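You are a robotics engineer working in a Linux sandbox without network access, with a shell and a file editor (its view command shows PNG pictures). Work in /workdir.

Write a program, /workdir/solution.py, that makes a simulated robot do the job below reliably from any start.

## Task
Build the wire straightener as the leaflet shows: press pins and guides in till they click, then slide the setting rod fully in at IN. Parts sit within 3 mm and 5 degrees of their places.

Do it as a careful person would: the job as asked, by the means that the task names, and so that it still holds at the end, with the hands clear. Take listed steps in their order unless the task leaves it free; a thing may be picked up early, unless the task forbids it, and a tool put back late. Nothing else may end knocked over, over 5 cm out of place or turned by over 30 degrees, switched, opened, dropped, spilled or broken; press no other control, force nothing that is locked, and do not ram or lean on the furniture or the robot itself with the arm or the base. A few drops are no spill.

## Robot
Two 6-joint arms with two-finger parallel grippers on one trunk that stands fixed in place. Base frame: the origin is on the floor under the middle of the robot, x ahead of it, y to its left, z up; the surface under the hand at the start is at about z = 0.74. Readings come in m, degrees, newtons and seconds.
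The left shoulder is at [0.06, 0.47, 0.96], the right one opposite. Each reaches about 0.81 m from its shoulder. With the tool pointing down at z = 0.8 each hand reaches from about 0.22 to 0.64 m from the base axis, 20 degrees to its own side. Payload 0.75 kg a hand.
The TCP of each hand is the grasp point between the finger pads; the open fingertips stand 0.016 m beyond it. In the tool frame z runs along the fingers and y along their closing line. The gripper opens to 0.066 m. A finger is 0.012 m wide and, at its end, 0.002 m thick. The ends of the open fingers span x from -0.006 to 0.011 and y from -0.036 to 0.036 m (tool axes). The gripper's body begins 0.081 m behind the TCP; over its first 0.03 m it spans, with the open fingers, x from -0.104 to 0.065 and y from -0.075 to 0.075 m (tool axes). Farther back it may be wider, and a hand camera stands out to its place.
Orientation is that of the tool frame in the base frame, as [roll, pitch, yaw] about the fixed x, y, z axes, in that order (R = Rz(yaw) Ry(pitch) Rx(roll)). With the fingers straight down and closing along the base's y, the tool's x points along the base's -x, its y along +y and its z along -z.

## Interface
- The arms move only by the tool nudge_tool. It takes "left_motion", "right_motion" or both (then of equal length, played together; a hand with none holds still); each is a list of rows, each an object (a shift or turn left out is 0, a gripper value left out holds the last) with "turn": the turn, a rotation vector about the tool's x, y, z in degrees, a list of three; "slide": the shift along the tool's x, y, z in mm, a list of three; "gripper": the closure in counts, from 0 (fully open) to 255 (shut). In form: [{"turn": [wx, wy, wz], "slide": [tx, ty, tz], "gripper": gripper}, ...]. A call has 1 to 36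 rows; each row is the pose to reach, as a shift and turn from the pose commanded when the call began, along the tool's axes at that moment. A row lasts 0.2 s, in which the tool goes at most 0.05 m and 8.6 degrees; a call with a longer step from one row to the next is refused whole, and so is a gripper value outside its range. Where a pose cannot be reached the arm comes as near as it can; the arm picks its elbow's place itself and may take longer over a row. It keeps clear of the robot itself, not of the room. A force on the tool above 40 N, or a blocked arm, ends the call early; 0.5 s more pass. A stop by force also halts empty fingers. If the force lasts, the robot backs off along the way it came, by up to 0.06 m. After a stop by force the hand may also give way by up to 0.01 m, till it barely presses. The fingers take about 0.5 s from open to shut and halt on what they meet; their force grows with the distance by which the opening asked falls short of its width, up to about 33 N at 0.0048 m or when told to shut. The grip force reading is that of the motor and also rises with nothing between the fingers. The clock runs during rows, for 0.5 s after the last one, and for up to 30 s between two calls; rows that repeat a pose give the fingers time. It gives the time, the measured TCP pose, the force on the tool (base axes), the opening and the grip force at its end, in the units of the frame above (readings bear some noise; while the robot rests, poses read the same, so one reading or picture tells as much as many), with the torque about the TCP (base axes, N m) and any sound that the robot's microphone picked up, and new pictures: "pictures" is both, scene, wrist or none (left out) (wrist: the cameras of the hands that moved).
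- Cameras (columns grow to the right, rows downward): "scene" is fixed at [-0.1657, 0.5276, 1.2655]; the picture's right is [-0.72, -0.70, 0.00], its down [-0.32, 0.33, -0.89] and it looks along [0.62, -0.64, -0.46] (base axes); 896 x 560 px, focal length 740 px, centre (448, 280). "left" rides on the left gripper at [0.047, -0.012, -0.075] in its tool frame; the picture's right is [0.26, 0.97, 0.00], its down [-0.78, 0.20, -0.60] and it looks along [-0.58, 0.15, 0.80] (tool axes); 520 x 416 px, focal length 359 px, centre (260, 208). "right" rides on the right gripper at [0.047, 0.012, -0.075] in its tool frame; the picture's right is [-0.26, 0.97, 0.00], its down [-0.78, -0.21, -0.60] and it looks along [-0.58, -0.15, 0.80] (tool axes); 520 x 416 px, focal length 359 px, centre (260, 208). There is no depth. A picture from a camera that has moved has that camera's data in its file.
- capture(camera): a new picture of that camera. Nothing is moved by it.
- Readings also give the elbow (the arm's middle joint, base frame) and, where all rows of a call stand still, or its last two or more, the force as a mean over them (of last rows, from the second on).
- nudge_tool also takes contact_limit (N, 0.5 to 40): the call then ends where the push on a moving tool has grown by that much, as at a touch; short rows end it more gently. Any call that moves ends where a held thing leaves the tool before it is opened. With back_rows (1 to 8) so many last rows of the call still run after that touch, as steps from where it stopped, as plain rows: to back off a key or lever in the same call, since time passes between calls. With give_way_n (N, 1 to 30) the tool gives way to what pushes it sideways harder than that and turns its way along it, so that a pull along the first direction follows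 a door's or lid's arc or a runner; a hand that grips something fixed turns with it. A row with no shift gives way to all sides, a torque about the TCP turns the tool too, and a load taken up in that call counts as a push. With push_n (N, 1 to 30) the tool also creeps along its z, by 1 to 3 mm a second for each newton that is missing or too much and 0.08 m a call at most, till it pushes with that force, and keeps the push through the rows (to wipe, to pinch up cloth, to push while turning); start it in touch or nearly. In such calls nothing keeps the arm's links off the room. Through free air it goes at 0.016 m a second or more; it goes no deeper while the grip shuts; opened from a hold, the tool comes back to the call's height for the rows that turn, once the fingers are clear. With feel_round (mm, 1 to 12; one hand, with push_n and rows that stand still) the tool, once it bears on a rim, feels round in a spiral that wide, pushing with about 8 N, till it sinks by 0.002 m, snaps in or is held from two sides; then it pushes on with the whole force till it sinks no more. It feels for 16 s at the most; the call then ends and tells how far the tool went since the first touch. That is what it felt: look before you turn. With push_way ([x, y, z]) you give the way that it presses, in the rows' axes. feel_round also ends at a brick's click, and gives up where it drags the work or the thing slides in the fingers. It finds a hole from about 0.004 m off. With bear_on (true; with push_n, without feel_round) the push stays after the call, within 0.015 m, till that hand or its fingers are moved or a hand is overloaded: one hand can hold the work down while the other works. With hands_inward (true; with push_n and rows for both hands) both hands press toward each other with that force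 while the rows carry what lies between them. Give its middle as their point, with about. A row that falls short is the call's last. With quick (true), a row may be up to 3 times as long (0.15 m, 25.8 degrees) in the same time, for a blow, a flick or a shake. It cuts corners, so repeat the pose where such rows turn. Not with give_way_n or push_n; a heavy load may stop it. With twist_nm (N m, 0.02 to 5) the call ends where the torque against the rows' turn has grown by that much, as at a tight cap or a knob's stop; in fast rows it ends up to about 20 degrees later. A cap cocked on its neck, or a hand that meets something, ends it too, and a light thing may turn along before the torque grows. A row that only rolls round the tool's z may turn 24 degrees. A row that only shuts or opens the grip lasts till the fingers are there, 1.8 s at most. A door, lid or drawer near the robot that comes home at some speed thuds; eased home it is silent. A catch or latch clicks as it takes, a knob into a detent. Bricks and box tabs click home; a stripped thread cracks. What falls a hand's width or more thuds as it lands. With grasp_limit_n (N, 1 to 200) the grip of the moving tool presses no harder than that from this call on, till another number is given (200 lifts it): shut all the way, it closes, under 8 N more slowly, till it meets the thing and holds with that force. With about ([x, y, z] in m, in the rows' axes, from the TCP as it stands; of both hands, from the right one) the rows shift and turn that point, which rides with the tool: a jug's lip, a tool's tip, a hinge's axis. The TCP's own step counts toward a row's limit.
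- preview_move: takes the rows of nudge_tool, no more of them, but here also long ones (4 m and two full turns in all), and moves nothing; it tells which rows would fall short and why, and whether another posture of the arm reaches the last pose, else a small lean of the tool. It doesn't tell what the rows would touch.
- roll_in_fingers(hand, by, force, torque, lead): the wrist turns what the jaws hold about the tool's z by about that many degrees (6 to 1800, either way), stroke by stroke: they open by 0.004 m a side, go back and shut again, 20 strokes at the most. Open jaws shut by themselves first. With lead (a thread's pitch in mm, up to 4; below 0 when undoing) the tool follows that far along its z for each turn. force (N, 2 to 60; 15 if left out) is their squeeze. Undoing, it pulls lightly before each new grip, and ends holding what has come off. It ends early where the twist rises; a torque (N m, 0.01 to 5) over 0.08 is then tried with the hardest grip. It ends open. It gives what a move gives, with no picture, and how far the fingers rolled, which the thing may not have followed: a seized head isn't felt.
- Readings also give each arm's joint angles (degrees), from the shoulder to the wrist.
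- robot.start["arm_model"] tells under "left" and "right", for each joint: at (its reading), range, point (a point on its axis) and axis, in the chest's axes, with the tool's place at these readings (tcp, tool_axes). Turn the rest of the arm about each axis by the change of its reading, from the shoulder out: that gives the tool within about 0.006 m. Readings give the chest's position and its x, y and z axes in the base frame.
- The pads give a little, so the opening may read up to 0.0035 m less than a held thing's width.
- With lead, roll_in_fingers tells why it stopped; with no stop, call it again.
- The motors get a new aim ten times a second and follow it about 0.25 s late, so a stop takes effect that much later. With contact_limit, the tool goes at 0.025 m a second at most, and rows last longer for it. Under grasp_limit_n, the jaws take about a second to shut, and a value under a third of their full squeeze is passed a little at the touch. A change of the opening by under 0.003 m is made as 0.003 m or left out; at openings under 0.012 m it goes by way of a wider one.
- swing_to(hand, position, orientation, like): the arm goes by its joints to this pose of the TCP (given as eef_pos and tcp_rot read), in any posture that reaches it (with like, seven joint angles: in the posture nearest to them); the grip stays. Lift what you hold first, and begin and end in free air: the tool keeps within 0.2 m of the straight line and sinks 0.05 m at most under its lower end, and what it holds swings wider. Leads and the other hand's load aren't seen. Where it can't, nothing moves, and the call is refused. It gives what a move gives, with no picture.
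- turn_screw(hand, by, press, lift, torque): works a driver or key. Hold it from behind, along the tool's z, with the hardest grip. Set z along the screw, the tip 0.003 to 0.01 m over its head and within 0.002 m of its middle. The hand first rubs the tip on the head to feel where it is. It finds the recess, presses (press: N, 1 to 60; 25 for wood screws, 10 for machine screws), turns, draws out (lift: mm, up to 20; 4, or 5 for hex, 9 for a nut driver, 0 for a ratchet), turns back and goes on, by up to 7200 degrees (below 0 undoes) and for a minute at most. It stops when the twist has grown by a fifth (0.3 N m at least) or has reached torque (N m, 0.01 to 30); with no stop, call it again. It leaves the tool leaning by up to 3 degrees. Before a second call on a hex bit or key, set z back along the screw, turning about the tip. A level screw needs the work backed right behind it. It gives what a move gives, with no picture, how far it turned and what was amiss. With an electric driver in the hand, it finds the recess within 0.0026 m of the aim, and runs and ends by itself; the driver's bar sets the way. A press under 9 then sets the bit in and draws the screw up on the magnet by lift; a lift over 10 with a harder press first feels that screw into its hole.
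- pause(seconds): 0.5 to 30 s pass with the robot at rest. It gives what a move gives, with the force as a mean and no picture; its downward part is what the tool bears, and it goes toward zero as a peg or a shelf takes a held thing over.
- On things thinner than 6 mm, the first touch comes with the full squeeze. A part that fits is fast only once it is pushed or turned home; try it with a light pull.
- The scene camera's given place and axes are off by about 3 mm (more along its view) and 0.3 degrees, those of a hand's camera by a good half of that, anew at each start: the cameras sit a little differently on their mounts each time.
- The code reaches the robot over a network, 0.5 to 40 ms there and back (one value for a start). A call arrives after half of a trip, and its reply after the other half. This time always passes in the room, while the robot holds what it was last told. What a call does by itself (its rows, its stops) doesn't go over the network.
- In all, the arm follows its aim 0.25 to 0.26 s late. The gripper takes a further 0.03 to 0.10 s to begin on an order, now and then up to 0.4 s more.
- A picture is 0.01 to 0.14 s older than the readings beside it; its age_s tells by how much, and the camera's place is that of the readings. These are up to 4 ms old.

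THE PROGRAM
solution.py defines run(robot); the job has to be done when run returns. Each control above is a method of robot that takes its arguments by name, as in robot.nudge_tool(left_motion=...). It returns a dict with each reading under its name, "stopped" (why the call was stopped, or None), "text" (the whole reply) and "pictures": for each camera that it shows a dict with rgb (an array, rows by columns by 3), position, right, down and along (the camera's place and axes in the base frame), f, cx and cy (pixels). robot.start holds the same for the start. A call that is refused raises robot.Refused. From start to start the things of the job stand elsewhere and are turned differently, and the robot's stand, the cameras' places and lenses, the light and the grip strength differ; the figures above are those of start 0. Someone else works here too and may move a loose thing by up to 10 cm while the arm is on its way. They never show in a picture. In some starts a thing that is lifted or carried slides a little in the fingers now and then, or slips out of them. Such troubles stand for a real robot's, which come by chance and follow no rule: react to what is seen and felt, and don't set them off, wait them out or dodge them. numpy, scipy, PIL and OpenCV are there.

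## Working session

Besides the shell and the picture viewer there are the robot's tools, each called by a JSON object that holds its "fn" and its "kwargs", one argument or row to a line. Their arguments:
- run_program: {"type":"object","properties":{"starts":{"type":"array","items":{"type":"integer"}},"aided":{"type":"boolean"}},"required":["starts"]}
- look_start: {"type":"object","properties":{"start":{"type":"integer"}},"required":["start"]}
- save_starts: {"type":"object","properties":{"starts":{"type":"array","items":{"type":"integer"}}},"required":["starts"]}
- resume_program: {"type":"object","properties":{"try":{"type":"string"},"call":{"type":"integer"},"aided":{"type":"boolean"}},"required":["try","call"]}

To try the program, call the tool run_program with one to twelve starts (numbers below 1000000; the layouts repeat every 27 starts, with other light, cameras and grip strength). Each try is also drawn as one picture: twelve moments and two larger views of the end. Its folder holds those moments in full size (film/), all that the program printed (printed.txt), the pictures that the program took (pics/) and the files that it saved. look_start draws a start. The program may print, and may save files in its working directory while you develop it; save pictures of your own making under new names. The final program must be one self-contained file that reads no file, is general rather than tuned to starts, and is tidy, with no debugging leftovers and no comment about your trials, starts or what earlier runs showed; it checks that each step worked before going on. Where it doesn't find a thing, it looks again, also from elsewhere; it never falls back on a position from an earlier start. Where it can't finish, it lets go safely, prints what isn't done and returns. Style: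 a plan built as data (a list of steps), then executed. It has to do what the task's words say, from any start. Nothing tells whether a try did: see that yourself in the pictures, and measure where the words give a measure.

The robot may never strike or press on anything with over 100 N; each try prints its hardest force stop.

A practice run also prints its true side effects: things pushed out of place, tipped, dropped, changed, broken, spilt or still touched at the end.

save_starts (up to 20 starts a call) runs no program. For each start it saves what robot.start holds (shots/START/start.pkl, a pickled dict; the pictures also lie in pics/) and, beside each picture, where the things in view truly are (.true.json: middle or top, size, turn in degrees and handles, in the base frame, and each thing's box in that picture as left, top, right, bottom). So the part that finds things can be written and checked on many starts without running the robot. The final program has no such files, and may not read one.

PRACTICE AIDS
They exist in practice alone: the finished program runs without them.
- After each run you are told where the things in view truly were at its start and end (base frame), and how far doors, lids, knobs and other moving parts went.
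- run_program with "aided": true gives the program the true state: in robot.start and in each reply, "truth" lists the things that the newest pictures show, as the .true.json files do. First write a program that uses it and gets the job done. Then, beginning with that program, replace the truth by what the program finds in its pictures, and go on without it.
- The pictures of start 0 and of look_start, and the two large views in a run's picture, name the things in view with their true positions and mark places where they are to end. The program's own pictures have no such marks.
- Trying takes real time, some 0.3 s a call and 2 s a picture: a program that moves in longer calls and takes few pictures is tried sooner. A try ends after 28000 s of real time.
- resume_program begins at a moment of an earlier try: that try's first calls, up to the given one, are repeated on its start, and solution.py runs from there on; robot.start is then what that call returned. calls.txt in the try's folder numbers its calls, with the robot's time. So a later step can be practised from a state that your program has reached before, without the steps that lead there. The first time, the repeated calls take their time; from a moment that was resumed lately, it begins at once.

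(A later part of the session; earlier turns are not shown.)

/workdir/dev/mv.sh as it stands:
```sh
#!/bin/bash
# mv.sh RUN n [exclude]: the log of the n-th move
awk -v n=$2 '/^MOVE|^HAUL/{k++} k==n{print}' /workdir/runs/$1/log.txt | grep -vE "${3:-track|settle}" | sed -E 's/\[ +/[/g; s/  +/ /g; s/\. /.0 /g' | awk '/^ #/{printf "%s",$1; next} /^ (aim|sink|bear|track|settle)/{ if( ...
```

```bash
cd /workdir && for n in 7 10 11; do bash dev/mv.sh 027_start1070 $n 'track|settle|aim|sink' 260 | head -48; done
```

```text
MOVE roller left [605.2 349.8 763.6] final worth 16.5 tilt 0 t 410 
 refit roller [-6.9 -0.5 0.3] 0.15 93 #75
SETBACK Missing [605.2 349.8 763.6] 
 refind bed [0.1 -0.3 -0.8 -0.0 0.0 0.1] 0.64 1488 
 bed [0.2 -0.1 0.1 -0.0 -0.1 -0.1] 0.70 486 #76
 bed [0.6 -0.4 -1.1 -0.1 -0.7 -0.1] 0.68 496 #77
 bed [0.2 0.9 -0.5 -0.2 0.1 -0.3] 0.66 506 #78
 CHECK roller [0.8 0.3 0.3] 0.24 235 3 #79#80#81
 CHECK roller [0.5 0.3 0.6] 0.71 234 3 #82#83#84
 CHECK bush [-0.2 0.5 0.8] 0.66 164 3 #85#86#87
 CHECK bush [-0.3 0.3 0.4] 0.63 162 3 #88#89#90
 CHECK bush [-0.2 0.4 1.2] 0.68 162 3 #91#92#93
 CHECK bush [-0.3 0.3 0.9] 0.67 162 3 #94#95#96
 search [543.2 338.8 766.0 ] 0.83 roller 0.58 386 
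 search [528.2 329.8 766.0 ] 0.83 roller 0.59 335 
 search [543.2 323.8 766.0 ] 0.82 roller 0.58 386 
 search [528.2 344.8 766.0 ] 0.72 roller 0.59 335 
 search [582.2 341.8 766.0 ] 0.70 None 0.00 0 
 search [582.2 356.8 766.0 ] 0.70 None 0.00 0 
 search [591.2 329.8 766.0 ] 0.70 None 0.00 0 
 search [591.2 368.8 766.0 ] 0.70 None 0.00 0 
 search [597.2 344.8 766.0 ] 0.70 None 0.00 0 
 search [603.2 359.8 766.0 ] 0.70 None 0.00 0 
 search [606.2 326.8 766.0 ] 0.70 None 0.00 0 
 search [612.2 341.8 766.0 ] 0.70 None 0.00 0 
 search [612.2 371.8 766.0 ] 0.70 None 0.00 0 
 search [618.2 356.8 766.0 ] 0.70 roller 0.37 210 
 search [627.2 338.8 766.0 ] 0.70 None 0.00 0 
 search [531.2 314.8 766.0 ] 0.68 roller 0.60 332 
 search [558.2 335.8 766.0 ] 0.47 roller 0.59 387 
 search [543.2 353.8 766.0 ] 0.45 roller 0.32 380 
 search [528.2 290.8 766.0 ] 0.37 None 0.00 0 
 search [567.2 347.8 766.0 ] 0.37 None 0.00 0 
 search [543.2 305.8 766.0 ] 0.34 None 0.00 0 
 search [564.2 362.8 766.0 ] 0.34 None 0.00 0 
 search [543.2 368.8 766.0 ] 0.33 None 0.00 0 
 search [519.2 305.8 766.0 ] 0.32 None 0.00 0 
 search [735.2 359.8 750.0 ] 0.32 None 0.00 0 
 search [516.2 281.8 766.0 ] 0.31 None 0.00 0 
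 search [627.2 368.8 766.0 ] 0.31 None 0.00 0 
 search [519.2 362.8 766.0 ] 0.31 None 0.00 0 
 search [513.2 335.8 766.0 ] 0.30 None 0.00 0 
 search [747.2 377.8 750.0 ] 0.29 None 0.00 0 
 search [555.2 404.8 750.0 ] 0.29 None 0.00 0 
 search [537.2 278.8 766.0 ] 0.28 None 0.00 0 
 search [486.2 383.8 766.0 ] 0.28 None 0.00 0 
 search [501.2 383.8 766.0 ] 0.27 None 0.00 0 

MOVE roller left [640.5 160.7 747.8] final worth 13.1 tilt 31 t 632 
 refit roller [-0.6 0.4 -0.7] 0.75 86 #125
 gripped 32.6 of 34.0 from 54.0 [0.7 -0.8 0.3] 
 gauge [-0.5 0.1 0.7 0.8 1.5 -0.5] 0.78 0.78 83 #126
 gauge [-9.8 0.4 -8.2 -1.3 19.0 1.2] 0.72 0.87 45 #127
 bed [0.1 1.4 -0.5 0.1 0.1 -0.1] 0.49 448 #128
 post across 0.99 shown 0.92 at 230 room 44 of 71 
 gauge [8.3 -0.6 9.1 -0.1 -10.0 0.1] 0.43 0.60 83 #129
 cross 0.00 [-41 -18 -12 -1 13 26 23 12 0 -7 -32] [1.5 -2.0 -0.2] 0.64 83 0.73 54 #130
 bed [0.4 0.2 -0.7 -0.4 -0.1 0.5] 0.56 280 #131
 bed [-1.2 -1.8 -2.2 0.1 -0.0 -0.4] 0.68 514 #132
 under [0.6 0.2 -0.1 -6.9 0.7 0.0 ] 0.62 18 #133
 under [0.0 0.0 0.0 0.0 0.0 0.] 0.00 0 #134
 ENTRY [-2.8 5.8 -1.7] [-2.5 6.5 -2.8] [-2.0 5.9 -2.0 ] 
 LANDED roller [0.8 -0.4 0.5] tilt 41 
 gauge [0.0 0.3 -0.2 0.6 -0.3 -0.5] 0.57 0.57 83 #135
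 cross 0.00 [-34 -7 -1 6 18 26 22 14 10 9 -16] [1.7 -2.2 -0.9] 0.61 83 0.72 53 #136
 bed [-0.1 -0.2 -0.5 -0.1 -0.1 -0.1] 0.57 250 #137
 bed [-1.0 -1.9 -2.2 0.2 -0.0 -0.3] 0.69 510 #138
 under [1.1 0.2 0.0 0.4 -2.0 -0.0 ] 0.11 8 #139
 under [0.0 0.0 0.0 0.0 0.0 0.] 0.00 0 #140
 ENTRY [-1.2 0.1 -0.1] [-0.9 1.1 -0.7] [-0.6 0.4 -0.2] 
 bear 2 [1.5 2.4 -2.5] [-3.3, 6.2, 6.6] | 2 [1.9 2.6 -2.9] [-2.7, 3.4, 7.6] | 5 [2.1 2.8 -3.2] [-0.4, 2.2, 11.1] | 8 [2.3 4.3 -4.0 ] [3.0, 0.3, 14.2] | 8 [2.3 4.2 -4.0 ] [2.4, 1.3, 13.9]
 SUNK 4.0 of 14.0 
 bed [-0.5 -0.4 -0.9 -0.7 -0.0 -0.3] 0.57 403 #141
 bed [-0.8 -1.4 -2.0 0.1 0.1 0.1] 0.68 522 #142
 CHECK roller [6.3 1.0 1.6] 0.25 164 2 #143#144
SETBACK Missing [466.1 146.4 775.8] 
 refind bed [-0.1 -0.7 -0.8 -0.0 -0.0 0.0 ] 0.64 1428 
 bed [0.9 1.0 0.6 0.0 -0.2 0.0 ] 0.61 496 #145
 bed [0.4 -0.3 -1.5 -0.5 -0.3 0.1] 0.64 487 #146
 bed [0.2 -0.7 0.4 0.2 -0.2 -0.0 ] 0.73 521 #147
 CHECK roller [17.8 0.1 1.1] 0.33 247 3 #148#149#150
 ASTRAY [11.3 5.2 4.4] 0.63 238 #151#152#153
 CHECK roller [0.4 0.3 0.8] 0.74 215 3 #154#155#156
 CHECK roller [0.3 0.2 0.3] 0.73 215 3 #157#158#159
 CHECK roller [0.3 0.1 0.9] 0.73 214 3 #160#161#162
 CHECK bush [-0.2 0.1 1.0 ] 0.66 162 3 #163#164#165
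 CHECK bush [3.0 0.1 0.2] 0.59 13 3 #166#167#168
 weeded guide [540.1 -55.8 762.4] 0.36 64 
 search [443.1 138.4 750.0 ] 0.70 None 0.00 0 
 search [443.1 153.4 750.0 ] 0.70 None 0.00 0 
 search [449.1 129.4 772.0 ] 0.70 None 0.00 0 
 search [449.1 144.4 772.0 ] 0.70 None 0.00 0 
 search [452.1 162.4 772.0 ] 0.70 roller 0.54 86 
 search [464.1 123.4 772.0 ] 0.70 None 0.00 0 
 search [479.1 126.4 772.0 ] 0.70 None 0.00 0 

MOVE roller left [538.1 332.0 763.6] final worth 15.7 tilt 0 t 786 
 refit roller [-1.0 -0.3 1.0 ] 0.73 83 #169
 gripped 32.6 of 34.0 from 50.0 [0.0 0.3 1.0 ] 
 gauge [0.2 -0.1 0.7 0.4 0.4 -0.0 ] 0.69 0.69 94 #170
 gauge [-0.4 0.1 0.7 -0.3 -0.2 0.0 ] 0.66 0.66 94 #171
 bed [0.3 0.6 -0.1 -0.2 0.2 0.1] 0.57 316 #172
 post across 0.98 shown 0.54 at 290 room 45 of 104 
 gauge [0.1 -0.2 -0.3 0.6 0.4 -0.0 ] 0.70 0.70 94 #173
 cross 0.00 [-30 0 8 16 26 32 24 12 5 -5 -37] [1.2 -1.6 -3.0 ] 0.71 94 0.72 44 #174
 bed [0.3 0.1 -0.1 -0.1 0.3 -0.0 ] 0.59 325 #175
 bed [-2.3 -1.7 -2.9 -0.1 -0.1 0.0 ] 0.63 543 #176
 under [0.0 -0.0 0.0 0.0 0.0 0.] 0.00 0 #177
 under [0.0 0.2 0.0 -10.8 13.7 0.0 ] 0.48 51 #178
 ENTRY [-2.0 2.6 -11.1] [-1.7 1.5 -10.9] [-2.1 2.5 -11.2] 
 LANDED roller [2.8 -2.7 10.3] tilt 1 
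SETBACK Setback something is in the way of the roller 
 gauge [-0.2 0.2 0.6 -0.1 -0.1 0.0 ] 0.71 0.71 94 #179
 gauge [0.2 -0.1 -0.7 -0.3 0.2 0.0 ] 0.74 0.74 93 #180
 refit roller [0.7 -0.5 -0.2] 0.70 91 #181
 refind bed [-0.1 -1.2 -0.4 -0.1 0.0 -0.1] 0.61 1820 
 bed [0.2 1.0 0.2 -0.4 -0.2 -0.2] 0.57 599 #182
 bed [0.3 -0.3 0.7 -0.1 -0.1 -0.0 ] 0.66 626 #183
 bed [0.2 -0.1 -0.8 -0.3 -0.3 0.0 ] 0.67 593 #184
 CHECK roller [3.6 1.7 2.1] 0.31 234 3 #185#186#187
 CHECK roller [0.5 0.3 1.4] 0.72 233 3 #188#189#190
 CHECK roller [0.4 0.2 0.3] 0.72 233 3 #191#192#193
 CHECK roller [0.6 0.2 2.1] 0.68 230 3 #194#195#196
 CHECK bush [-0.6 0.3 0.3] 0.71 162 3 #197#198#199
 CHECK bush [-0.7 0.5 2.4] 0.23 162 3 #200#201#202
 ASTRAY [9.7 6.6 0.5] 0.48 197 #203#204#205
 search [445.7 135.7 750.0 ] 0.70 None 0.00 0 
 search [445.7 150.7 750.0 ] 0.70 None 0.00 0 
 search [448.7 129.7 772.0 ] 0.70 bush 0.32 117 
 search [451.7 144.7 772.0 ] 0.70 roller 0.55 252 
 search [451.7 159.7 772.0 ] 0.70 roller 0.55 252 
 search [460.7 120.7 772.0 ] 0.70 None 0.00 0 
 search [463.7 135.7 772.0 ] 0.70 roller 0.55 252 
 search [466.7 150.7 772.0 ] 0.70 roller 0.56 251 
 search [466.7 165.7 772.0 ] 0.70 roller 0.56 251 
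 search [475.7 120.7 772.0 ] 0.70 roller 0.34 217 
 search [478.7 135.7 772.0 ] 0.70 roller 0.55 251 
 search [481.7 150.7 772.0 ] 0.70 roller 0.56 253 
 search [472.7 27.7 750.0 ] 0.41 None 0.00 0 
 search [496.7 36.7 750.0 ] 0.39 None 0.00 0 
 search [484.7 57.7 772.0 ] 0.39 roller 0.33 115 
 search [523.7 27.7 750.0 ] 0.38 None 0.00 0 
 search [505.7 57.7 772.0 ] 0.36 None 0.00 0 
```

```bash
cd /workdir && bash dev/mv.sh 027_start1070 10 'track|settle|aim|sink|search.*None' 260 | tail -32; bash dev/mv.sh 027_start1070 11 'track|settle|aim|sink|search|  bed ' 200 | sed -n 14,90p; cat dev/ov.py; sed -n 150,305p src/h_find.py
```

```text
 bear 2 [1.5 2.4 -2.5] [-3.3, 6.2, 6.6] | 2 [1.9 2.6 -2.9] [-2.7, 3.4, 7.6] | 5 [2.1 2.8 -3.2] [-0.4, 2.2, 11.1] | 8 [2.3 4.3 -4.0 ] [3.0, 0.3, 14.2] | 8 [2.3 4.2 -4.0 ] [2.4, 1.3, 13.9]
 SUNK 4.0 of 14.0 
 bed [-0.5 -0.4 -0.9 -0.7 -0.0 -0.3] 0.57 403 #141
 bed [-0.8 -1.4 -2.0 0.1 0.1 0.1] 0.68 522 #142
 CHECK roller [6.3 1.0 1.6] 0.25 164 2 #143#144
SETBACK Missing [466.1 146.4 775.8] 
 refind bed [-0.1 -0.7 -0.8 -0.0 -0.0 0.0 ] 0.64 1428 
 bed [0.9 1.0 0.6 0.0 -0.2 0.0 ] 0.61 496 #145
 bed [0.4 -0.3 -1.5 -0.5 -0.3 0.1] 0.64 487 #146
 bed [0.2 -0.7 0.4 0.2 -0.2 -0.0 ] 0.73 521 #147
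 CHECK roller [17.8 0.1 1.1] 0.33 247 3 #148#149#150
 ASTRAY [11.3 5.2 4.4] 0.63 238 #151#152#153
 CHECK roller [0.4 0.3 0.8] 0.74 215 3 #154#155#156
 CHECK roller [0.3 0.2 0.3] 0.73 215 3 #157#158#159
 CHECK roller [0.3 0.1 0.9] 0.73 214 3 #160#161#162
 CHECK bush [-0.2 0.1 1.0 ] 0.66 162 3 #163#164#165
 CHECK bush [3.0 0.1 0.2] 0.59 13 3 #166#167#168
 weeded guide [540.1 -55.8 762.4] 0.36 64 
 search [452.1 162.4 772.0 ] 0.70 roller 0.54 86 
REVIEW missing [0, 0, 1, 1, 0] bed [484.4 144.3 762.0 ] 85.95 
 weeded roller [469.3 150.4 780.8] 0.45 247 
 search [533.6 323.6 766.0 ] 0.89 roller 0.67 397 
 search [536.6 -57.4 766.0 ] 0.77 guide 0.53 519 
 search [458.6 155.6 772.0 ] 0.55 roller 0.42 409 
 search [548.6 -48.4 766.0 ] 0.53 guide 0.52 486 
 search [482.6 71.6 772.0 ] 0.32 guide 0.32 159 
 search [455.6 140.6 772.0 ] 0.32 roller 0.32 320 
 search [677.6 -51.4 750.0 ] 0.31 roller 0.40 205 
 search [419.6 365.6 766.0 ] 0.29 roller 0.34 276 
REVIEW missing [0, 0, 0, 1, 0] bed [484.4 144.3 762.0 ] 85.95 
POINT c420 t786 ('roller', 7) done 8 

SETBACK Setback something is in the way of the roller 
 gauge [-0.2 0.2 0.6 -0.1 -0.1 0.0 ] 0.71 0.71 94 #179
 gauge [0.2 -0.1 -0.7 -0.3 0.2 0.0 ] 0.74 0.74 93 #180
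 refit roller [0.7 -0.5 -0.2] 0.70 91 #181
 refind bed [-0.1 -1.2 -0.4 -0.1 0.0 -0.1] 0.61 1820 #182#183#184
 CHECK roller [3.6 1.7 2.1] 0.31 234 3 #185#186#187
 CHECK roller [0.5 0.3 1.4] 0.72 233 3 #188#189#190
 CHECK roller [0.4 0.2 0.3] 0.72 233 3 #191#192#193
 CHECK roller [0.6 0.2 2.1] 0.68 230 3 #194#195#196
 CHECK bush [-0.6 0.3 0.3] 0.71 162 3 #197#198#199
 CHECK bush [-0.7 0.5 2.4] 0.23 162 3 #200#201#202
 ASTRAY [9.7 6.6 0.5] 0.48 197 #203#204#205
REVIEW missing [0, 1, 0, 1, 0] bed [484.9 144.7 762.0 ] 85.97 
REVIEW missing [0, 1, 0, 1, 0] bed [484.9 144.7 762.0 ] 85.97 
POINT c485 t928 ('bush', 2) done 7 
SETBACK Missing [484.9 144.7 762.0 ] 
 refind bed [-0.4 0.5 -0.8 -0.1 -0.0 0.0 ] 0.60 1568 #206#207#208
 CHECK bush [3.5 0.3 1.8] 0.17 199 3 #209#210#211
 CHECK roller [0.3 0.2 1.0 ] 0.67 226 3 #212#213#214
 CHECK roller [0.3 0.2 0.6] 0.68 235 3 #215#216#217
 CHECK roller [0.4 0.3 1.8] 0.67 228 3 #218#219#220
 CHECK bush [-0.2 0.4 0.5] 0.66 162 3 #221#222#223
 weeded guide [540.9 -56.0 761.6] 0.36 74 
REVIEW missing [0, 1, 1, 1, 0] bed [484.4 144.3 762.0 ] 85.98 
REVIEW missing [0, 1, 0, 1, 0] bed [484.4 144.3 762.0 ] 85.98 
POINT c513 t1023 ('bush', 2) done 7 
SETBACK Missing [484.4 144.3 762.0 ] 
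 refind bed [0.3 0.0 -0.7 -0.1 0.0 0.0 ] 0.61 1576 #224#225#226
 CHECK bush [4.0 0.8 1.3] 0.16 200 3 #227#228#229
 CHECK roller [0.4 0.3 0.9] 0.69 226 3 #230#231#232
 CHECK roller [0.3 0.2 0.4] 0.68 235 3 #233#234#235
 CHECK roller [0.4 0.1 1.3] 0.67 227 3 #236#237#238
 CHECK bush [-0.1 0.4 0.7] 0.66 165 3 #239#240#241
REVIEW missing [0, 1, 0, 1, 0] bed [484.4 144.5 762.0 ] 85.99 
REVIEW missing [0, 1, 0, 1, 0] bed [484.4 144.5 762.0 ] 85.99 
POINT c540 t1110 ('bush', 2) done 7 
SETBACK Missing [484.4 144.5 762.0 ] 
 refind bed [-0.3 0.0 -0.8 -0.1 0.0 -0.0 ] 0.59 1565 #242#243#244
 CHECK bush [3.7 0.4 0.3] 0.16 197 3 #245#246#247
 CHECK roller [0.3 0.3 1.0 ] 0.70 223 3 #248#249#250
 CHECK roller [0.3 0.2 0.3] 0.67 235 3 #251#252#253
 CHECK roller [0.4 0.2 1.6] 0.67 229 3 #254#255#256
 CHECK bush [-0.1 0.6 1.0 ] 0.63 162 3 #257#258#259
REVIEW missing [0, 1, 0, 1, 0] bed [484.4 144.2 762.0 ] 85.96 
REVIEW missing [0, 1, 0, 1, 0] bed [484.4 144.2 762.0 ] 85.96 
POINT c568 t1196 ('bush', 2) done 7 
SETBACK Missing [484.4 144.2 762.0 ] 
 refind bed [0.1 0.1 -0.8 -0.1 0.0 -0.0 ] 0.60 1570 #260#261#262
 CHECK bush [3.2 0.1 1.0 ] 0.17 197 3 #263#264#265
 CHECK roller [0.5 0.4 1.4] 0.69 227 3 #266#267#268
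 CHECK roller [0.4 0.3 0.4] 0.69 235 3 #269#270#271
 CHECK roller [0.4 0.3 1.8] 0.66 228 3 #272#273#274
 CHECK bush [-0.1 0.3 1.2] 0.68 165 3 #275#276#277
REVIEW missing [0, 1, 0, 1, 0] bed [484.3 144.3 762.0 ] 85.93 
REVIEW missing [0, 1, 0, 1, 0] bed [484.3 144.3 762.0 ] 85.93 
POINT c596 t1282 ('bush', 2) done 7 
SETBACK Missing [484.3 144.3 762.0 ] 
 refind bed [-0.2 -0.3 -0.9 -0.1 0.0 0.1] 0.58 1577 #278#279#280
 CHECK bush [3.7 0.4 0.8] 0.17 186 3 #281#282#283
 CHECK roller [0.4 0.3 1.3] 0.67 230 3 #284#285#286
 CHECK roller [0.3 0.2 0.5] 0.68 236 3 #287#288#289
 CHECK roller [0.4 0.2 1.2] 0.68 228 3 #290#291#292
 CHECK bush [0.0 0.4 0.3] 0.63 165 3 #293#294#295
REVIEW missing [0, 1, 0, 1, 0] bed [484.6 144.1 762.0 ] 85.99 
REVIEW missing [0, 1, 0, 1, 0] bed [484.6 144.1 762.0 ] 85.99 
POINT c624 t1367 ('bush', 2) done 7 
SETBACK Missing [484.6 144.1 762.0 ] 
 refind bed [0.1 0.2 -0.5 -0.1 0.0 -0.0 ] 0.59 1572 #296#297#298
 CHECK bush [3.6 0.6 0.9] 0.18 199 3 #299#300#301
 CHECK roller [0.4 0.3 0.8] 0.66 226 3 #302#303#304
 CHECK roller [0.3 0.2 0.4] 0.67 235 3 #305#306#307
 CHECK roller [0.4 0.2 1.4] 0.66 228 3 #308#309#310
 CHECK bush [-0.2 0.3 0.1] 0.64 162 3 #311#312#313
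REVIEW missing [0, 1, 0, 1, 0] bed [484.4 144.2 762.0 ] 85.95 
REVIEW missing [0, 1, 0, 1, 0] bed [484.4 144.2 762.0 ] 85.95 
POINT c651 t1455 ('bush', 2) done 7 
SETBACK Missing [484.4 144.2 762.0 ] 
import sys,pickle,cv2,numpy as np,glob
# ov.py RUN n[:r] ... ; r=0 whole picture
d=sorted(glob.glob('/workdir/runs/%s*'%sys.argv[1]))[0]; ims=[]; S=416
for a in sys.argv[2:]:
    n,r=(list(map(int,a.split(':')))+[70])[:2]; tag,jpg,uv,ok,c=pickle.load(open(d+"/ov/%04d.pkl"%n,"rb"))[:5]; im=cv2.imdecode(jpg,1)
    if r==0: c=np.array(im.shape[1::-1])/2; r=im.shape[1]/2
    s=S/2/r; im=cv2.warpAffine(im,np.array([[s,0,(r-c[0])*s],[0,s,(r-c[1])*s]]),(S,S),flags=cv2.INTER_CUBIC)
    for p,g in zip((uv-c+r)*s,ok): cv2.circle(im,(int(round(p[0])),int(round(p[1]))),1,(0,255,0) if g else (255,0,255),-1)
    cv2.putText(im,'%d %s'%(n,tag),(3,15),0,.55,(0,255,255),2); ims.append(im)
k=min(4,len(ims)); ims+=[ims[0]*0]*(-len(ims)%k); cv2.imwrite('/workdir/dbg/a.png',np.vstack([np.hstack(ims[i:i+k]) for i in range(0,len(ims),k)]))
        found = fit(model, moved(poses[i], offsets[j]), views, (4, 4, 0, 0, 0, 1), others, draws=300)
        return Thing(model, found.pose) if found.support > 0.4 else None

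    def find_block(self, model, views, z, looks=None):
        """The bed or the rod's stand, by its paint and by its outline, or that of `looks`."""
        grid = Grid(self.middle[X] + np.array([-170, 170]), self.middle[Y] + np.array([-260, 260]), 4.0, 110.0)
        corners = model.solids[0].corners
        points = grid.points(z + corners[:, Z].max())
        share = painted(np.array([view.paint_at(points) for view in views]), model)
        for tray in self.trays:
            share[tray.solids[0].distance(points * [1, 1, 0] + (BENCH + 8) * UP) < 4] = 0.0
        half = corners.max(0)
        inside = lattice(np.linspace(-1, 1, 15) * (half[X] - 4), np.linspace(-1, 1, 5) * (half[Y] - 4), [0])
        around = rectangle(0, 0, 0, half[X] + 7, half[Y] + 7, 14)[:, :3]
        weights = np.concatenate([np.ones(len(inside)), -np.ones(len(around))])
        _, (x, y, yaw) = grid.match(share, np.vstack([inside, around]), np.arange(0.0, 180.0, 3.0), weights)
        others = self.near(np.array([x, y, BENCH]), 150.0, self.stand, *self.work())
        views = best_views(views, np.array([x, y, BED_TOP + 10]), others, 6)
        found = max((fit(looks or model, flat_pose(x, y, z, yaw + turned), views, (4, 4, 0, 0, 0, 2), others, draws=400)
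                     for turned in (0, 180)), key=lambda found: found.merit)
        return Thing(model, found.pose) if found.support > 0.4 else None

    def find_rod(self, views):
        """Looks for the rod in the forks of its stand."""
        views = best_views(views, self.stand.place + 30.0 * UP, (), 8)
        found = max((fit(ROD, self.stand.pose @ flat_pose(0, 0, 30, yaw) @ shift(x=96) @ turn(Y, 90), views,
                         (6, 0.5, 0.3, 0, 0.1, 0.3), self.stand.solids, self.stand.pose, 300) for yaw in (0, 180)),
                    key=lambda found: found.merit)
        handle = painted(np.array([view.paint_at(carry(found.pose, ROD.core)) for view in views]), ROD)
        if found.support > ROD.support and handle.mean() > 0.4:
            self.loose.append(Thing(ROD, found.pose))

    def refind_bed(self, views):
        """Looks for the bed with its parts, first where it was; tells whether it was seen."""
        others = self.solids(*self.firm())
        found = fit(self.assembly(), self.bed.pose, best_views(views, self.bed.place + 30.0 * UP, others, 4),
                    (6, 6, 0.5, 0.1, 0.1, 3), others, draws=1500)
        log('  refind bed', untwist(invert(self.bed.pose) @ found.pose), '%.2f %d' % (found.support, found.count))  #DBG
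        bed = found if found.support > 0.5 else self.find_block(BED, views, BED_TOP, self.assembly())
        if bed:
            self.move_bed(bed.pose)
        return bed is not None

    def weed(self, views):
        """Strikes loose parts off the map that the pictures show not to be there."""
        for thing in self.loose:
            others = self.near(thing.place, 120.0, thing)
            found = fit(thing.model, thing.pose, best_views(views, thing.place, others, 3), LYING, others, draws=120)
            if found.count > 60 and found.support < thing.model.support - 0.12:
                log('  weeded', thing.model.name, thing.place, '%.2f %d' % (found.support, found.count))  #DBG
                self.forget(thing)

    def missing(self, model):
        return max(0, KIT[model] - sum(thing.model is model for thing in self.things()))


class Search:
    """Finds missing parts in the colours that nothing on the map accounts for."""

    def __init__(self, scene, views, middle, reach, hunch=0.0):
        """Searches within `reach` of the middle, which itself has the promise `hunch` whatever its colours."""
        self.scene, self.views = scene, views
        grid = Grid(middle[X] + np.array([-1, 1]) * min(reach, 280), middle[Y] + np.array([-reach, reach]), 3.0, 0)
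        self.floor = grid.points(0.0)
        self.floor[..., Z] = scene.ground(self.floor)
        self.points = self.floor + np.array([6.0, 15.0, 26.0])[:, None, None, None] * UP
        self.open = scene.ours(self.floor, -5.0)
        self.hunches = np.maximum(hunch * (length((self.floor - middle)[..., :2]) < 25.0),
                                  0.22 * (self.floor[..., Z] == BED_TOP))
        self.seen = np.array([view.paint_at(self.points) for view in views])
        for view, seen in zip(views, self.seen):
            foreign = seen > PAINT_NUMBERS["blue"]
            behind = self.behind(view, self.points[foreign])
            seen[foreign] *= scene.ours(behind, 2.0) & ~scene.bed.solids[0].hides(view.eye, behind, 1.5)
        for thing in scene.things():
            if thing.model in KIT:
                self.account_for(thing)

    @staticmethod
    def behind(view, points):
        """Where the rays through points meet the bench."""
        return view.eye + (points - view.eye) * (BENCH - view.eye[Z]) / (points - view.eye)[:, Z:]

    def account_for(self, thing):
        for solid in thing.solids:
            self.open &= solid.distance(self.floor * [1, 1, 0] + solid.centre[Z] * UP) > 4.0
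            near = length(self.floor - solid.centre) < solid.radius + 45.0
            for view, seen in zip(self.views, self.seen):
                foreign = near & (seen > PAINT_NUMBERS["blue"])
                if foreign.any():
                    seen[foreign] *= ~solid.hides(view.eye, self.behind(view, self.points[foreign]), 2.5)

    def promise(self, model):
        """How much each place looks like a kind of part."""
        share = np.max([blur(layer, 1.2) for layer in painted(self.seen, model)], 0)
        return np.maximum(share, self.hunches) * self.open

    def identify(self, models, point, leaning):
        """The kind and pose of a part near a point that best explain the pictures."""
        others = self.scene.near(point, 70.0)
        views, offsets = best_views(self.views, point, others, 5), square(15, 3.0)
        grounds = np.unique(self.scene.ground(point + square(24, 8.0)))
        guesses = []
        for model in models if views else ():
            step = np.degrees(4.0 / max(length(model.shape.points).max(), 15.0))
            for (height, tilt, roll, period), ground in product(model.leanings if leaning else model.rests, grounds):
                yaws = np.linspace(0, period, int(np.ceil(period / step)), endpoint=False)
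                poses = flat_pose(point[X], point[Y], ground + height, yaws) @ turn(Y, tilt) @ turn(Z, roll)
                scores = scan(model, poses, offsets, views[:3], 2.0)
                i, j = np.unravel_index(scores.argmax(), scores.shape)
                guesses.append((scores[i, j], model, moved(poses[i], offsets[j])))
        guesses.sort(key=lambda guess: -guess[0])
        best = None, Fit(None, 0.0, 0)
        for score, model, pose in guesses[:3 + leaning]:
            if score > max(0.8 * guesses[0][0], 1.0):
                found = fit_part(model, pose, views, LEANING if leaning else LYING, others, draws=120 + 200 * leaning)
                colour = painted(np.array([view.paint_at(carry(found.pose, model.core)) for view in views]), model)
                if found.count > 60 and colour.mean() > 0.2 and found.merit > best[1].merit:
                    best = model, found
        return best

    def adopt(self, model, pose):
        rivals = [solid for thing in self.scene.things() if thing.model in KIT for solid in thing.solids]
        if self.scene.missing(model) > 0 and all(solid.distance(place_of(pose)) > 3.0 for solid in rivals):
            self.scene.loose.append(Thing(model, pose))
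            self.account_for(self.scene.loose[-1])
            return True
        return False

    def run(self, patience=40):
        """Puts what it finds on the map, trying the most promising places first."""
        doubtful, promises = [], {}
        while len(doubtful) < patience:
            promises = promises or {model: self.promise(model) for model in KIT if self.scene.missing(model)}
            if not promises:
                break
            promise = np.max(list(promises.values()), 0) * self.open
            cell = np.unravel_index(promise.argmax(), promise.shape)
            if promise[cell] < 0.2:
                break
            point = self.floor[cell] + 10.0 * UP
            self.open &= length(self.floor - self.floor[cell]) > 14.0
            models = [model for model in promises if promises[model][cell] > 0.6 * promise[cell]]
            model, found = self.identify(models, point, False)
            if promise[cell] > 0.55 and (model is None or found.support < model.support + 0.15):
                other, leaning = self.identify(models, point, True)
                if leaning.support > found.support + 0.07:
                    model, found = other, leaning
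            log('   search',point,'%.2f'%promise[cell],model and model.name,'%.2f %d'%(found.support,found.count))  #DBG
            if model and found.support > model.support + 0.05 and self.adopt(model, found.pose):
                promises = {}
            else:
                doubtful.append((model, found))
        for model, found in sorted(doubtful, key=lambda pair: -pair[1].merit):
            if model and found.support > model.support:
                self.adopt(model, found.pose)
```

```bash
cd /workdir && python dev/ov.py 027_start1070 126:110 127:110 129:110 130:60 135:110 136:60 143:90 144:60 151:50 152:50 153:50 203:50
```

```text
(no output)
```

View /workdir/dbg/a.png

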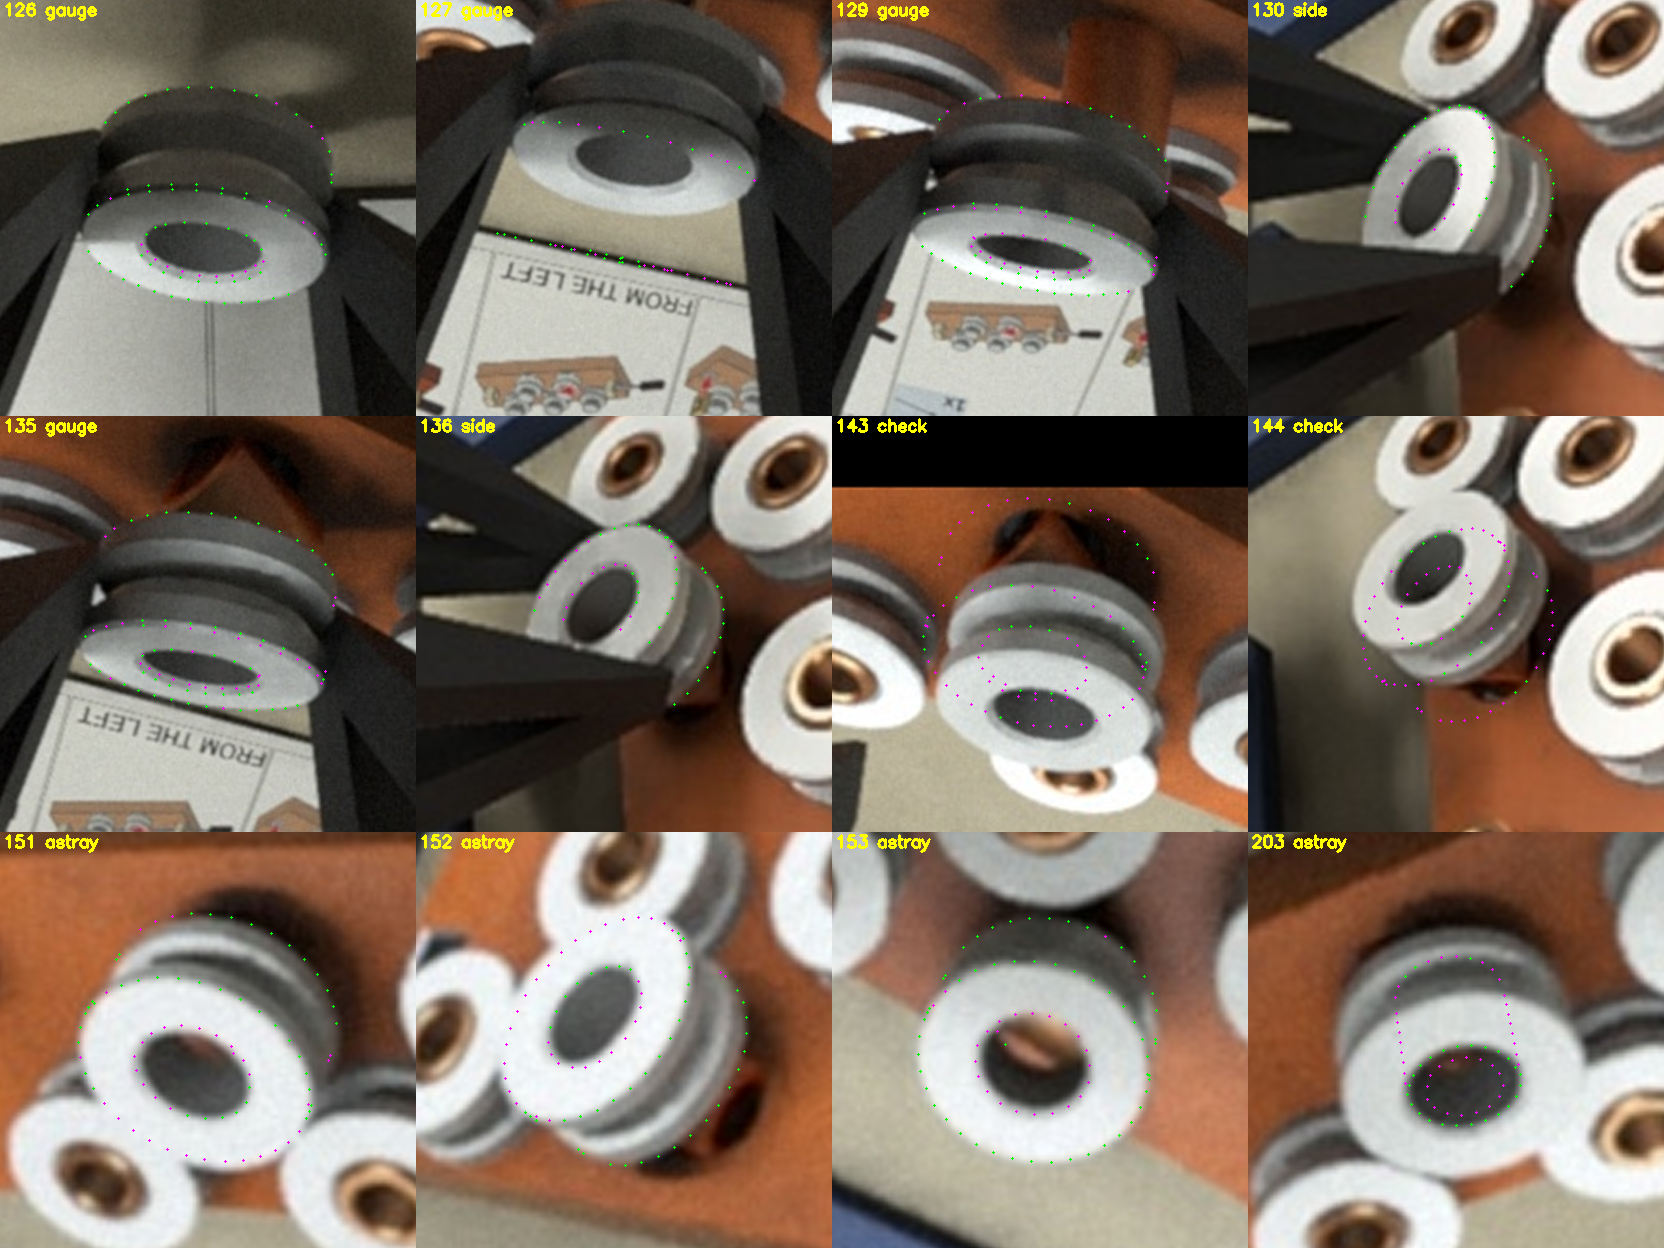

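```bash
cd /workdir && for n in 20 21 22 23 24 25 26; do bash dev/mv.sh 027_start1060 $n 'track|settle|aim|sink|search.*None|  bed |drag' 220 | head -30; done; grep -n "class Fit" -A62 src/e_models.py; grep -n "^BUSH\|^ROLLER\|^PIN\|^GUIDE\|^ROD\|^BED\b" -A6 src/e_models.py | grep -n "support"
```

```text
MOVE guide right [574.3 -28.9 762.4] [559.1 -16.7 765.0 ] worth 11.3 tilt 44 t 1143 
 refit guide [-1.6 3.7 0.2] 0.76 96 #258
 gripped 29.9 of 26.4 from 38.4 [-1.0 0.2 0.0 ] 
SETBACK Setback the fingers missed the guide 
 refind bed [-0.2 0.2 -0.2 0.0 -0.0 0.1] 0.69 1765 #259#260#261
 CHECK guide [1.3 0.4 4.4] 0.31 205 3 #262#263#264
 ASTRAY [-11.2 209.0 92.2] 0.60 56 #265#266#267
REVIEW missing [0, 0, 0, 0, 0] bed [553.6 141.8 762.0 ] -89.15 
POINT c763 t1202 ('guide', 16) done 15 


MOVE guide left [572.6 -25.2 762.5] [389.1 333.3 765.0 ] worth 11.3 tilt 47 t 1202 
 refit guide [0.7 -1.4 -1.4] 0.62 98 #268
 gripped 25.6 of 26.4 from 34.4 [-1.0 1.4 -1.2] 
 gauge [2.1 0.0 -2.3 0.0 -1.7 0.0 ] 0.72 0.72 78 #269
 gauge [-0.0 0.0 -0.1 -0.3 -1.0 0.5] 0.80 0.80 78 #270
 refit guide [0.3 -0.5 -0.4] 0.76 86 #271
POINT c783 t1239 ('guide', 16) done 15 


MOVE guide left [387.4 332.5 765.2] final worth 13.7 tilt 46 t 1239 
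 refit guide [0.5 -0.3 0.0 ] 0.78 58 #272
 gripped 11.5 of 12.0 from 28.0 [0.4 -0.9 1.1] 
 gauge [2.9 0.4 -0.4 0.4 -0.2 -0.3] 0.81 0.81 37 #273
 [STOPPED stopped in row 5 (left hand): the held thing left the tool; the commanded pose is now the measured one] 
SETBACK Setback stopped in row 5 (left hand): the held thing left the tool; the commanded pose is now the measured one 
SETBACK Missing [389.9 333.4 798.5] 
 refind bed [0.2 -0.2 -0.2 0.0 -0.0 -0.0 ] 0.73 1793 #274#275#276
 CHECK guide [2.2 1.1 2.0 ] 0.32 211 3 #277#278#279
 ASTRAY [-0.8 2.3 52.3] 0.47 181 #280#281#282
 search [366.9 325.4 766.0 ] 0.70 guide 0.55 343 
 search [375.9 313.4 766.0 ] 0.70 guide 0.56 300 
REVIEW missing [0, 0, 0, 0, 0] bed [553.4 141.6 762.0 ] -89.20 
POINT c806 t1292 ('guide', 16) done 15 


HAUL roller left [553.4 141.6 762.0 ] -89.20 -> [525.8 127.3 762.0 ] -71.65 worth 6.5 tilt 5 #283
 gripped 33.1 of 34.0 from 44.0 [1.1 1.1 -0.3] 
 refind bed [-3.2 -4.2 -0.5 0.1 -0.0 -7.7] 0.70 1734 
 hauled [523.2 120.9 762.0 ] -73.35 
POINT c833 t1350 ('guide', 16) done 15 


MOVE guide left [355.4 307.4 762.2] [369.1 383.3 769.4] worth 17.0 tilt 31 t 1350 
 refit guide [-0.2 -0.1 -2.1] 0.75 67 #284
SETBACK Setback the guide lies otherwise than thought 
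 refind bed [-0.2 -0.3 -0.1 0.0 -0.0 0.0 ] 0.67 1772 #285#286#287
 CHECK guide [-2.8 1.1 3.1] 0.25 125 3 #288#289#290
 ASTRAY [-14.9 1.7 4.9] 0.73 48 #291#292#293
REVIEW missing [0, 0, 0, 0, 0] bed [522.8 121.0 762.0 ] -73.31 
POINT c843 t1386 ('guide', 16) done 15 


MOVE guide left [355.2 307.3 760.2] [399.1 373.3 769.4] worth 14.5 tilt 50 t 1386 
SETBACK Setback no free way for the left arm 
 refind bed [0.1 0.4 -0.2 0.1 -0.1 0.1] 0.71 1791 #294#295#296
 CHECK guide [1.1 0.8 4.4] 0.30 197 3 #297#298#299
 ASTRAY [-0.5 1.6 37.5] 0.48 153 #300#301#302
REVIEW missing [0, 0, 0, 0, 0] bed [523.3 121.0 762.0 ] -73.25 
POINT c852 t1415 ('guide', 16) done 15 


MOVE guide left [355.2 307.3 760.2] [419.1 383.3 769.4] worth 11.8 tilt 50 t 1415 
SETBACK Setback no free way for the left arm 
 refind bed [0.1 -0.1 -0.4 0.0 -0.1 -0.0 ] 0.71 1795 #303#304#305
 CHECK guide [1.1 0.5 5.2] 0.33 197 3 #306#307#308
 ASTRAY [-3.0 1.1 22.2] 0.43 177 #309#310#311
REVIEW missing [0, 0, 0, 0, 0] bed [523.1 120.9 762.0 ] -73.28 
POINT c861 t1448 ('guide', 16) done 15 

204:class Fit:
205-    pose: np.ndarray
206-    support: float   # the share of the edges in view that were found
207-    count: int       # how many edge points were in view
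208-
209-    @property
210-    def merit(self):
211-        return (self.support - 0.3) * np.sqrt(self.count)
212-
213-
214-def compared(fits):
215-    """Scores of rival fits; edges that only some of them have in view speak neither for nor against the others."""
216-    supports, counts = np.array([(found.support, found.count) for found in fits]).T
217-    return (supports - 0.5) * counts / max(counts.max(), 1)
218-
219-
220-def fit(model, pose, views, spread, others=(), axes=None, draws=0):
221-    """The pose near a given one at which the model's edges lie on those of the pictures.
222-
223-    `spread` tells how far the pose may be off, along and about `axes` (the base axes if left out).
224-    """
225-    pivot = shift(*place_of(pose))
226-    if axes is not None:
227-        pivot[:3, :3] = axes[:3, :3]
228-    spread = np.maximum(spread, 1e-3)
229-    known = {}
230-
231-    def poses(rows):
232-        return pivot @ twist(rows) @ invert(pivot) @ pose
233-
234-    def edges_at(x):
235-        if not known or abs((x - known["at"]) * [1, 1, 1, 0.5, 0.5, 0.5]).max() > 1.5:
236-            edges = {view: sighted(model, poses(x), view, others) for view in views}
237-            known.update(at=x, edges={view: seen for view, seen in edges.items() if len(seen) >= 6})
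238-        return known["edges"]
239-
240-    def misfit(rows):
241-        moves = poses(rows)
242-        return np.concatenate([((view.project(carry(moves, points)) - pixels) * normals).sum(-1)
243-                               for view, points, pixels, normals in matches], -1)
244-
245-    starts = np.zeros((1, 6))
246-    edges = edges_at(starts[0])
247-    if not edges:
248-        return Fit(pose, 0.0, 0)
249-    if draws:
250-        noise = np.random.default_rng(0).normal(size=(draws, 6))
251-        noise[0] = 0.0
252-        for narrowing, kept in ((1.0, 6), (0.35, 4), (0.12, 2)):
253-            guesses = (starts[:, None] + narrowing * spread * noise[:draws // len(starts)]).reshape(-1, 6)
254-            slack = 0.5 * narrowing * spread[:3].max()
255-            scores = sum(agreement(view, poses(guesses), seen[::1 + len(seen) // 50], slack)
256-                         for view, seen in edges.items())
257-            starts = guesses[np.argsort(-scores)[:kept]]
258-            edges = edges_at(starts[0]) or edges
259-    best = Fit(pose, 0.0, 0)
260-    for x in starts:
261-        for reach in (4.0, 2.5, 1.5):
262-            edges = edges_at(x)
263-            matches = []
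264-            for view, seen in edges.items():
265-                pixels, normals = view.normals(*posed(poses(x), seen))
266-                offset, clarity = view.edge_search(pixels, normals, reach)
```

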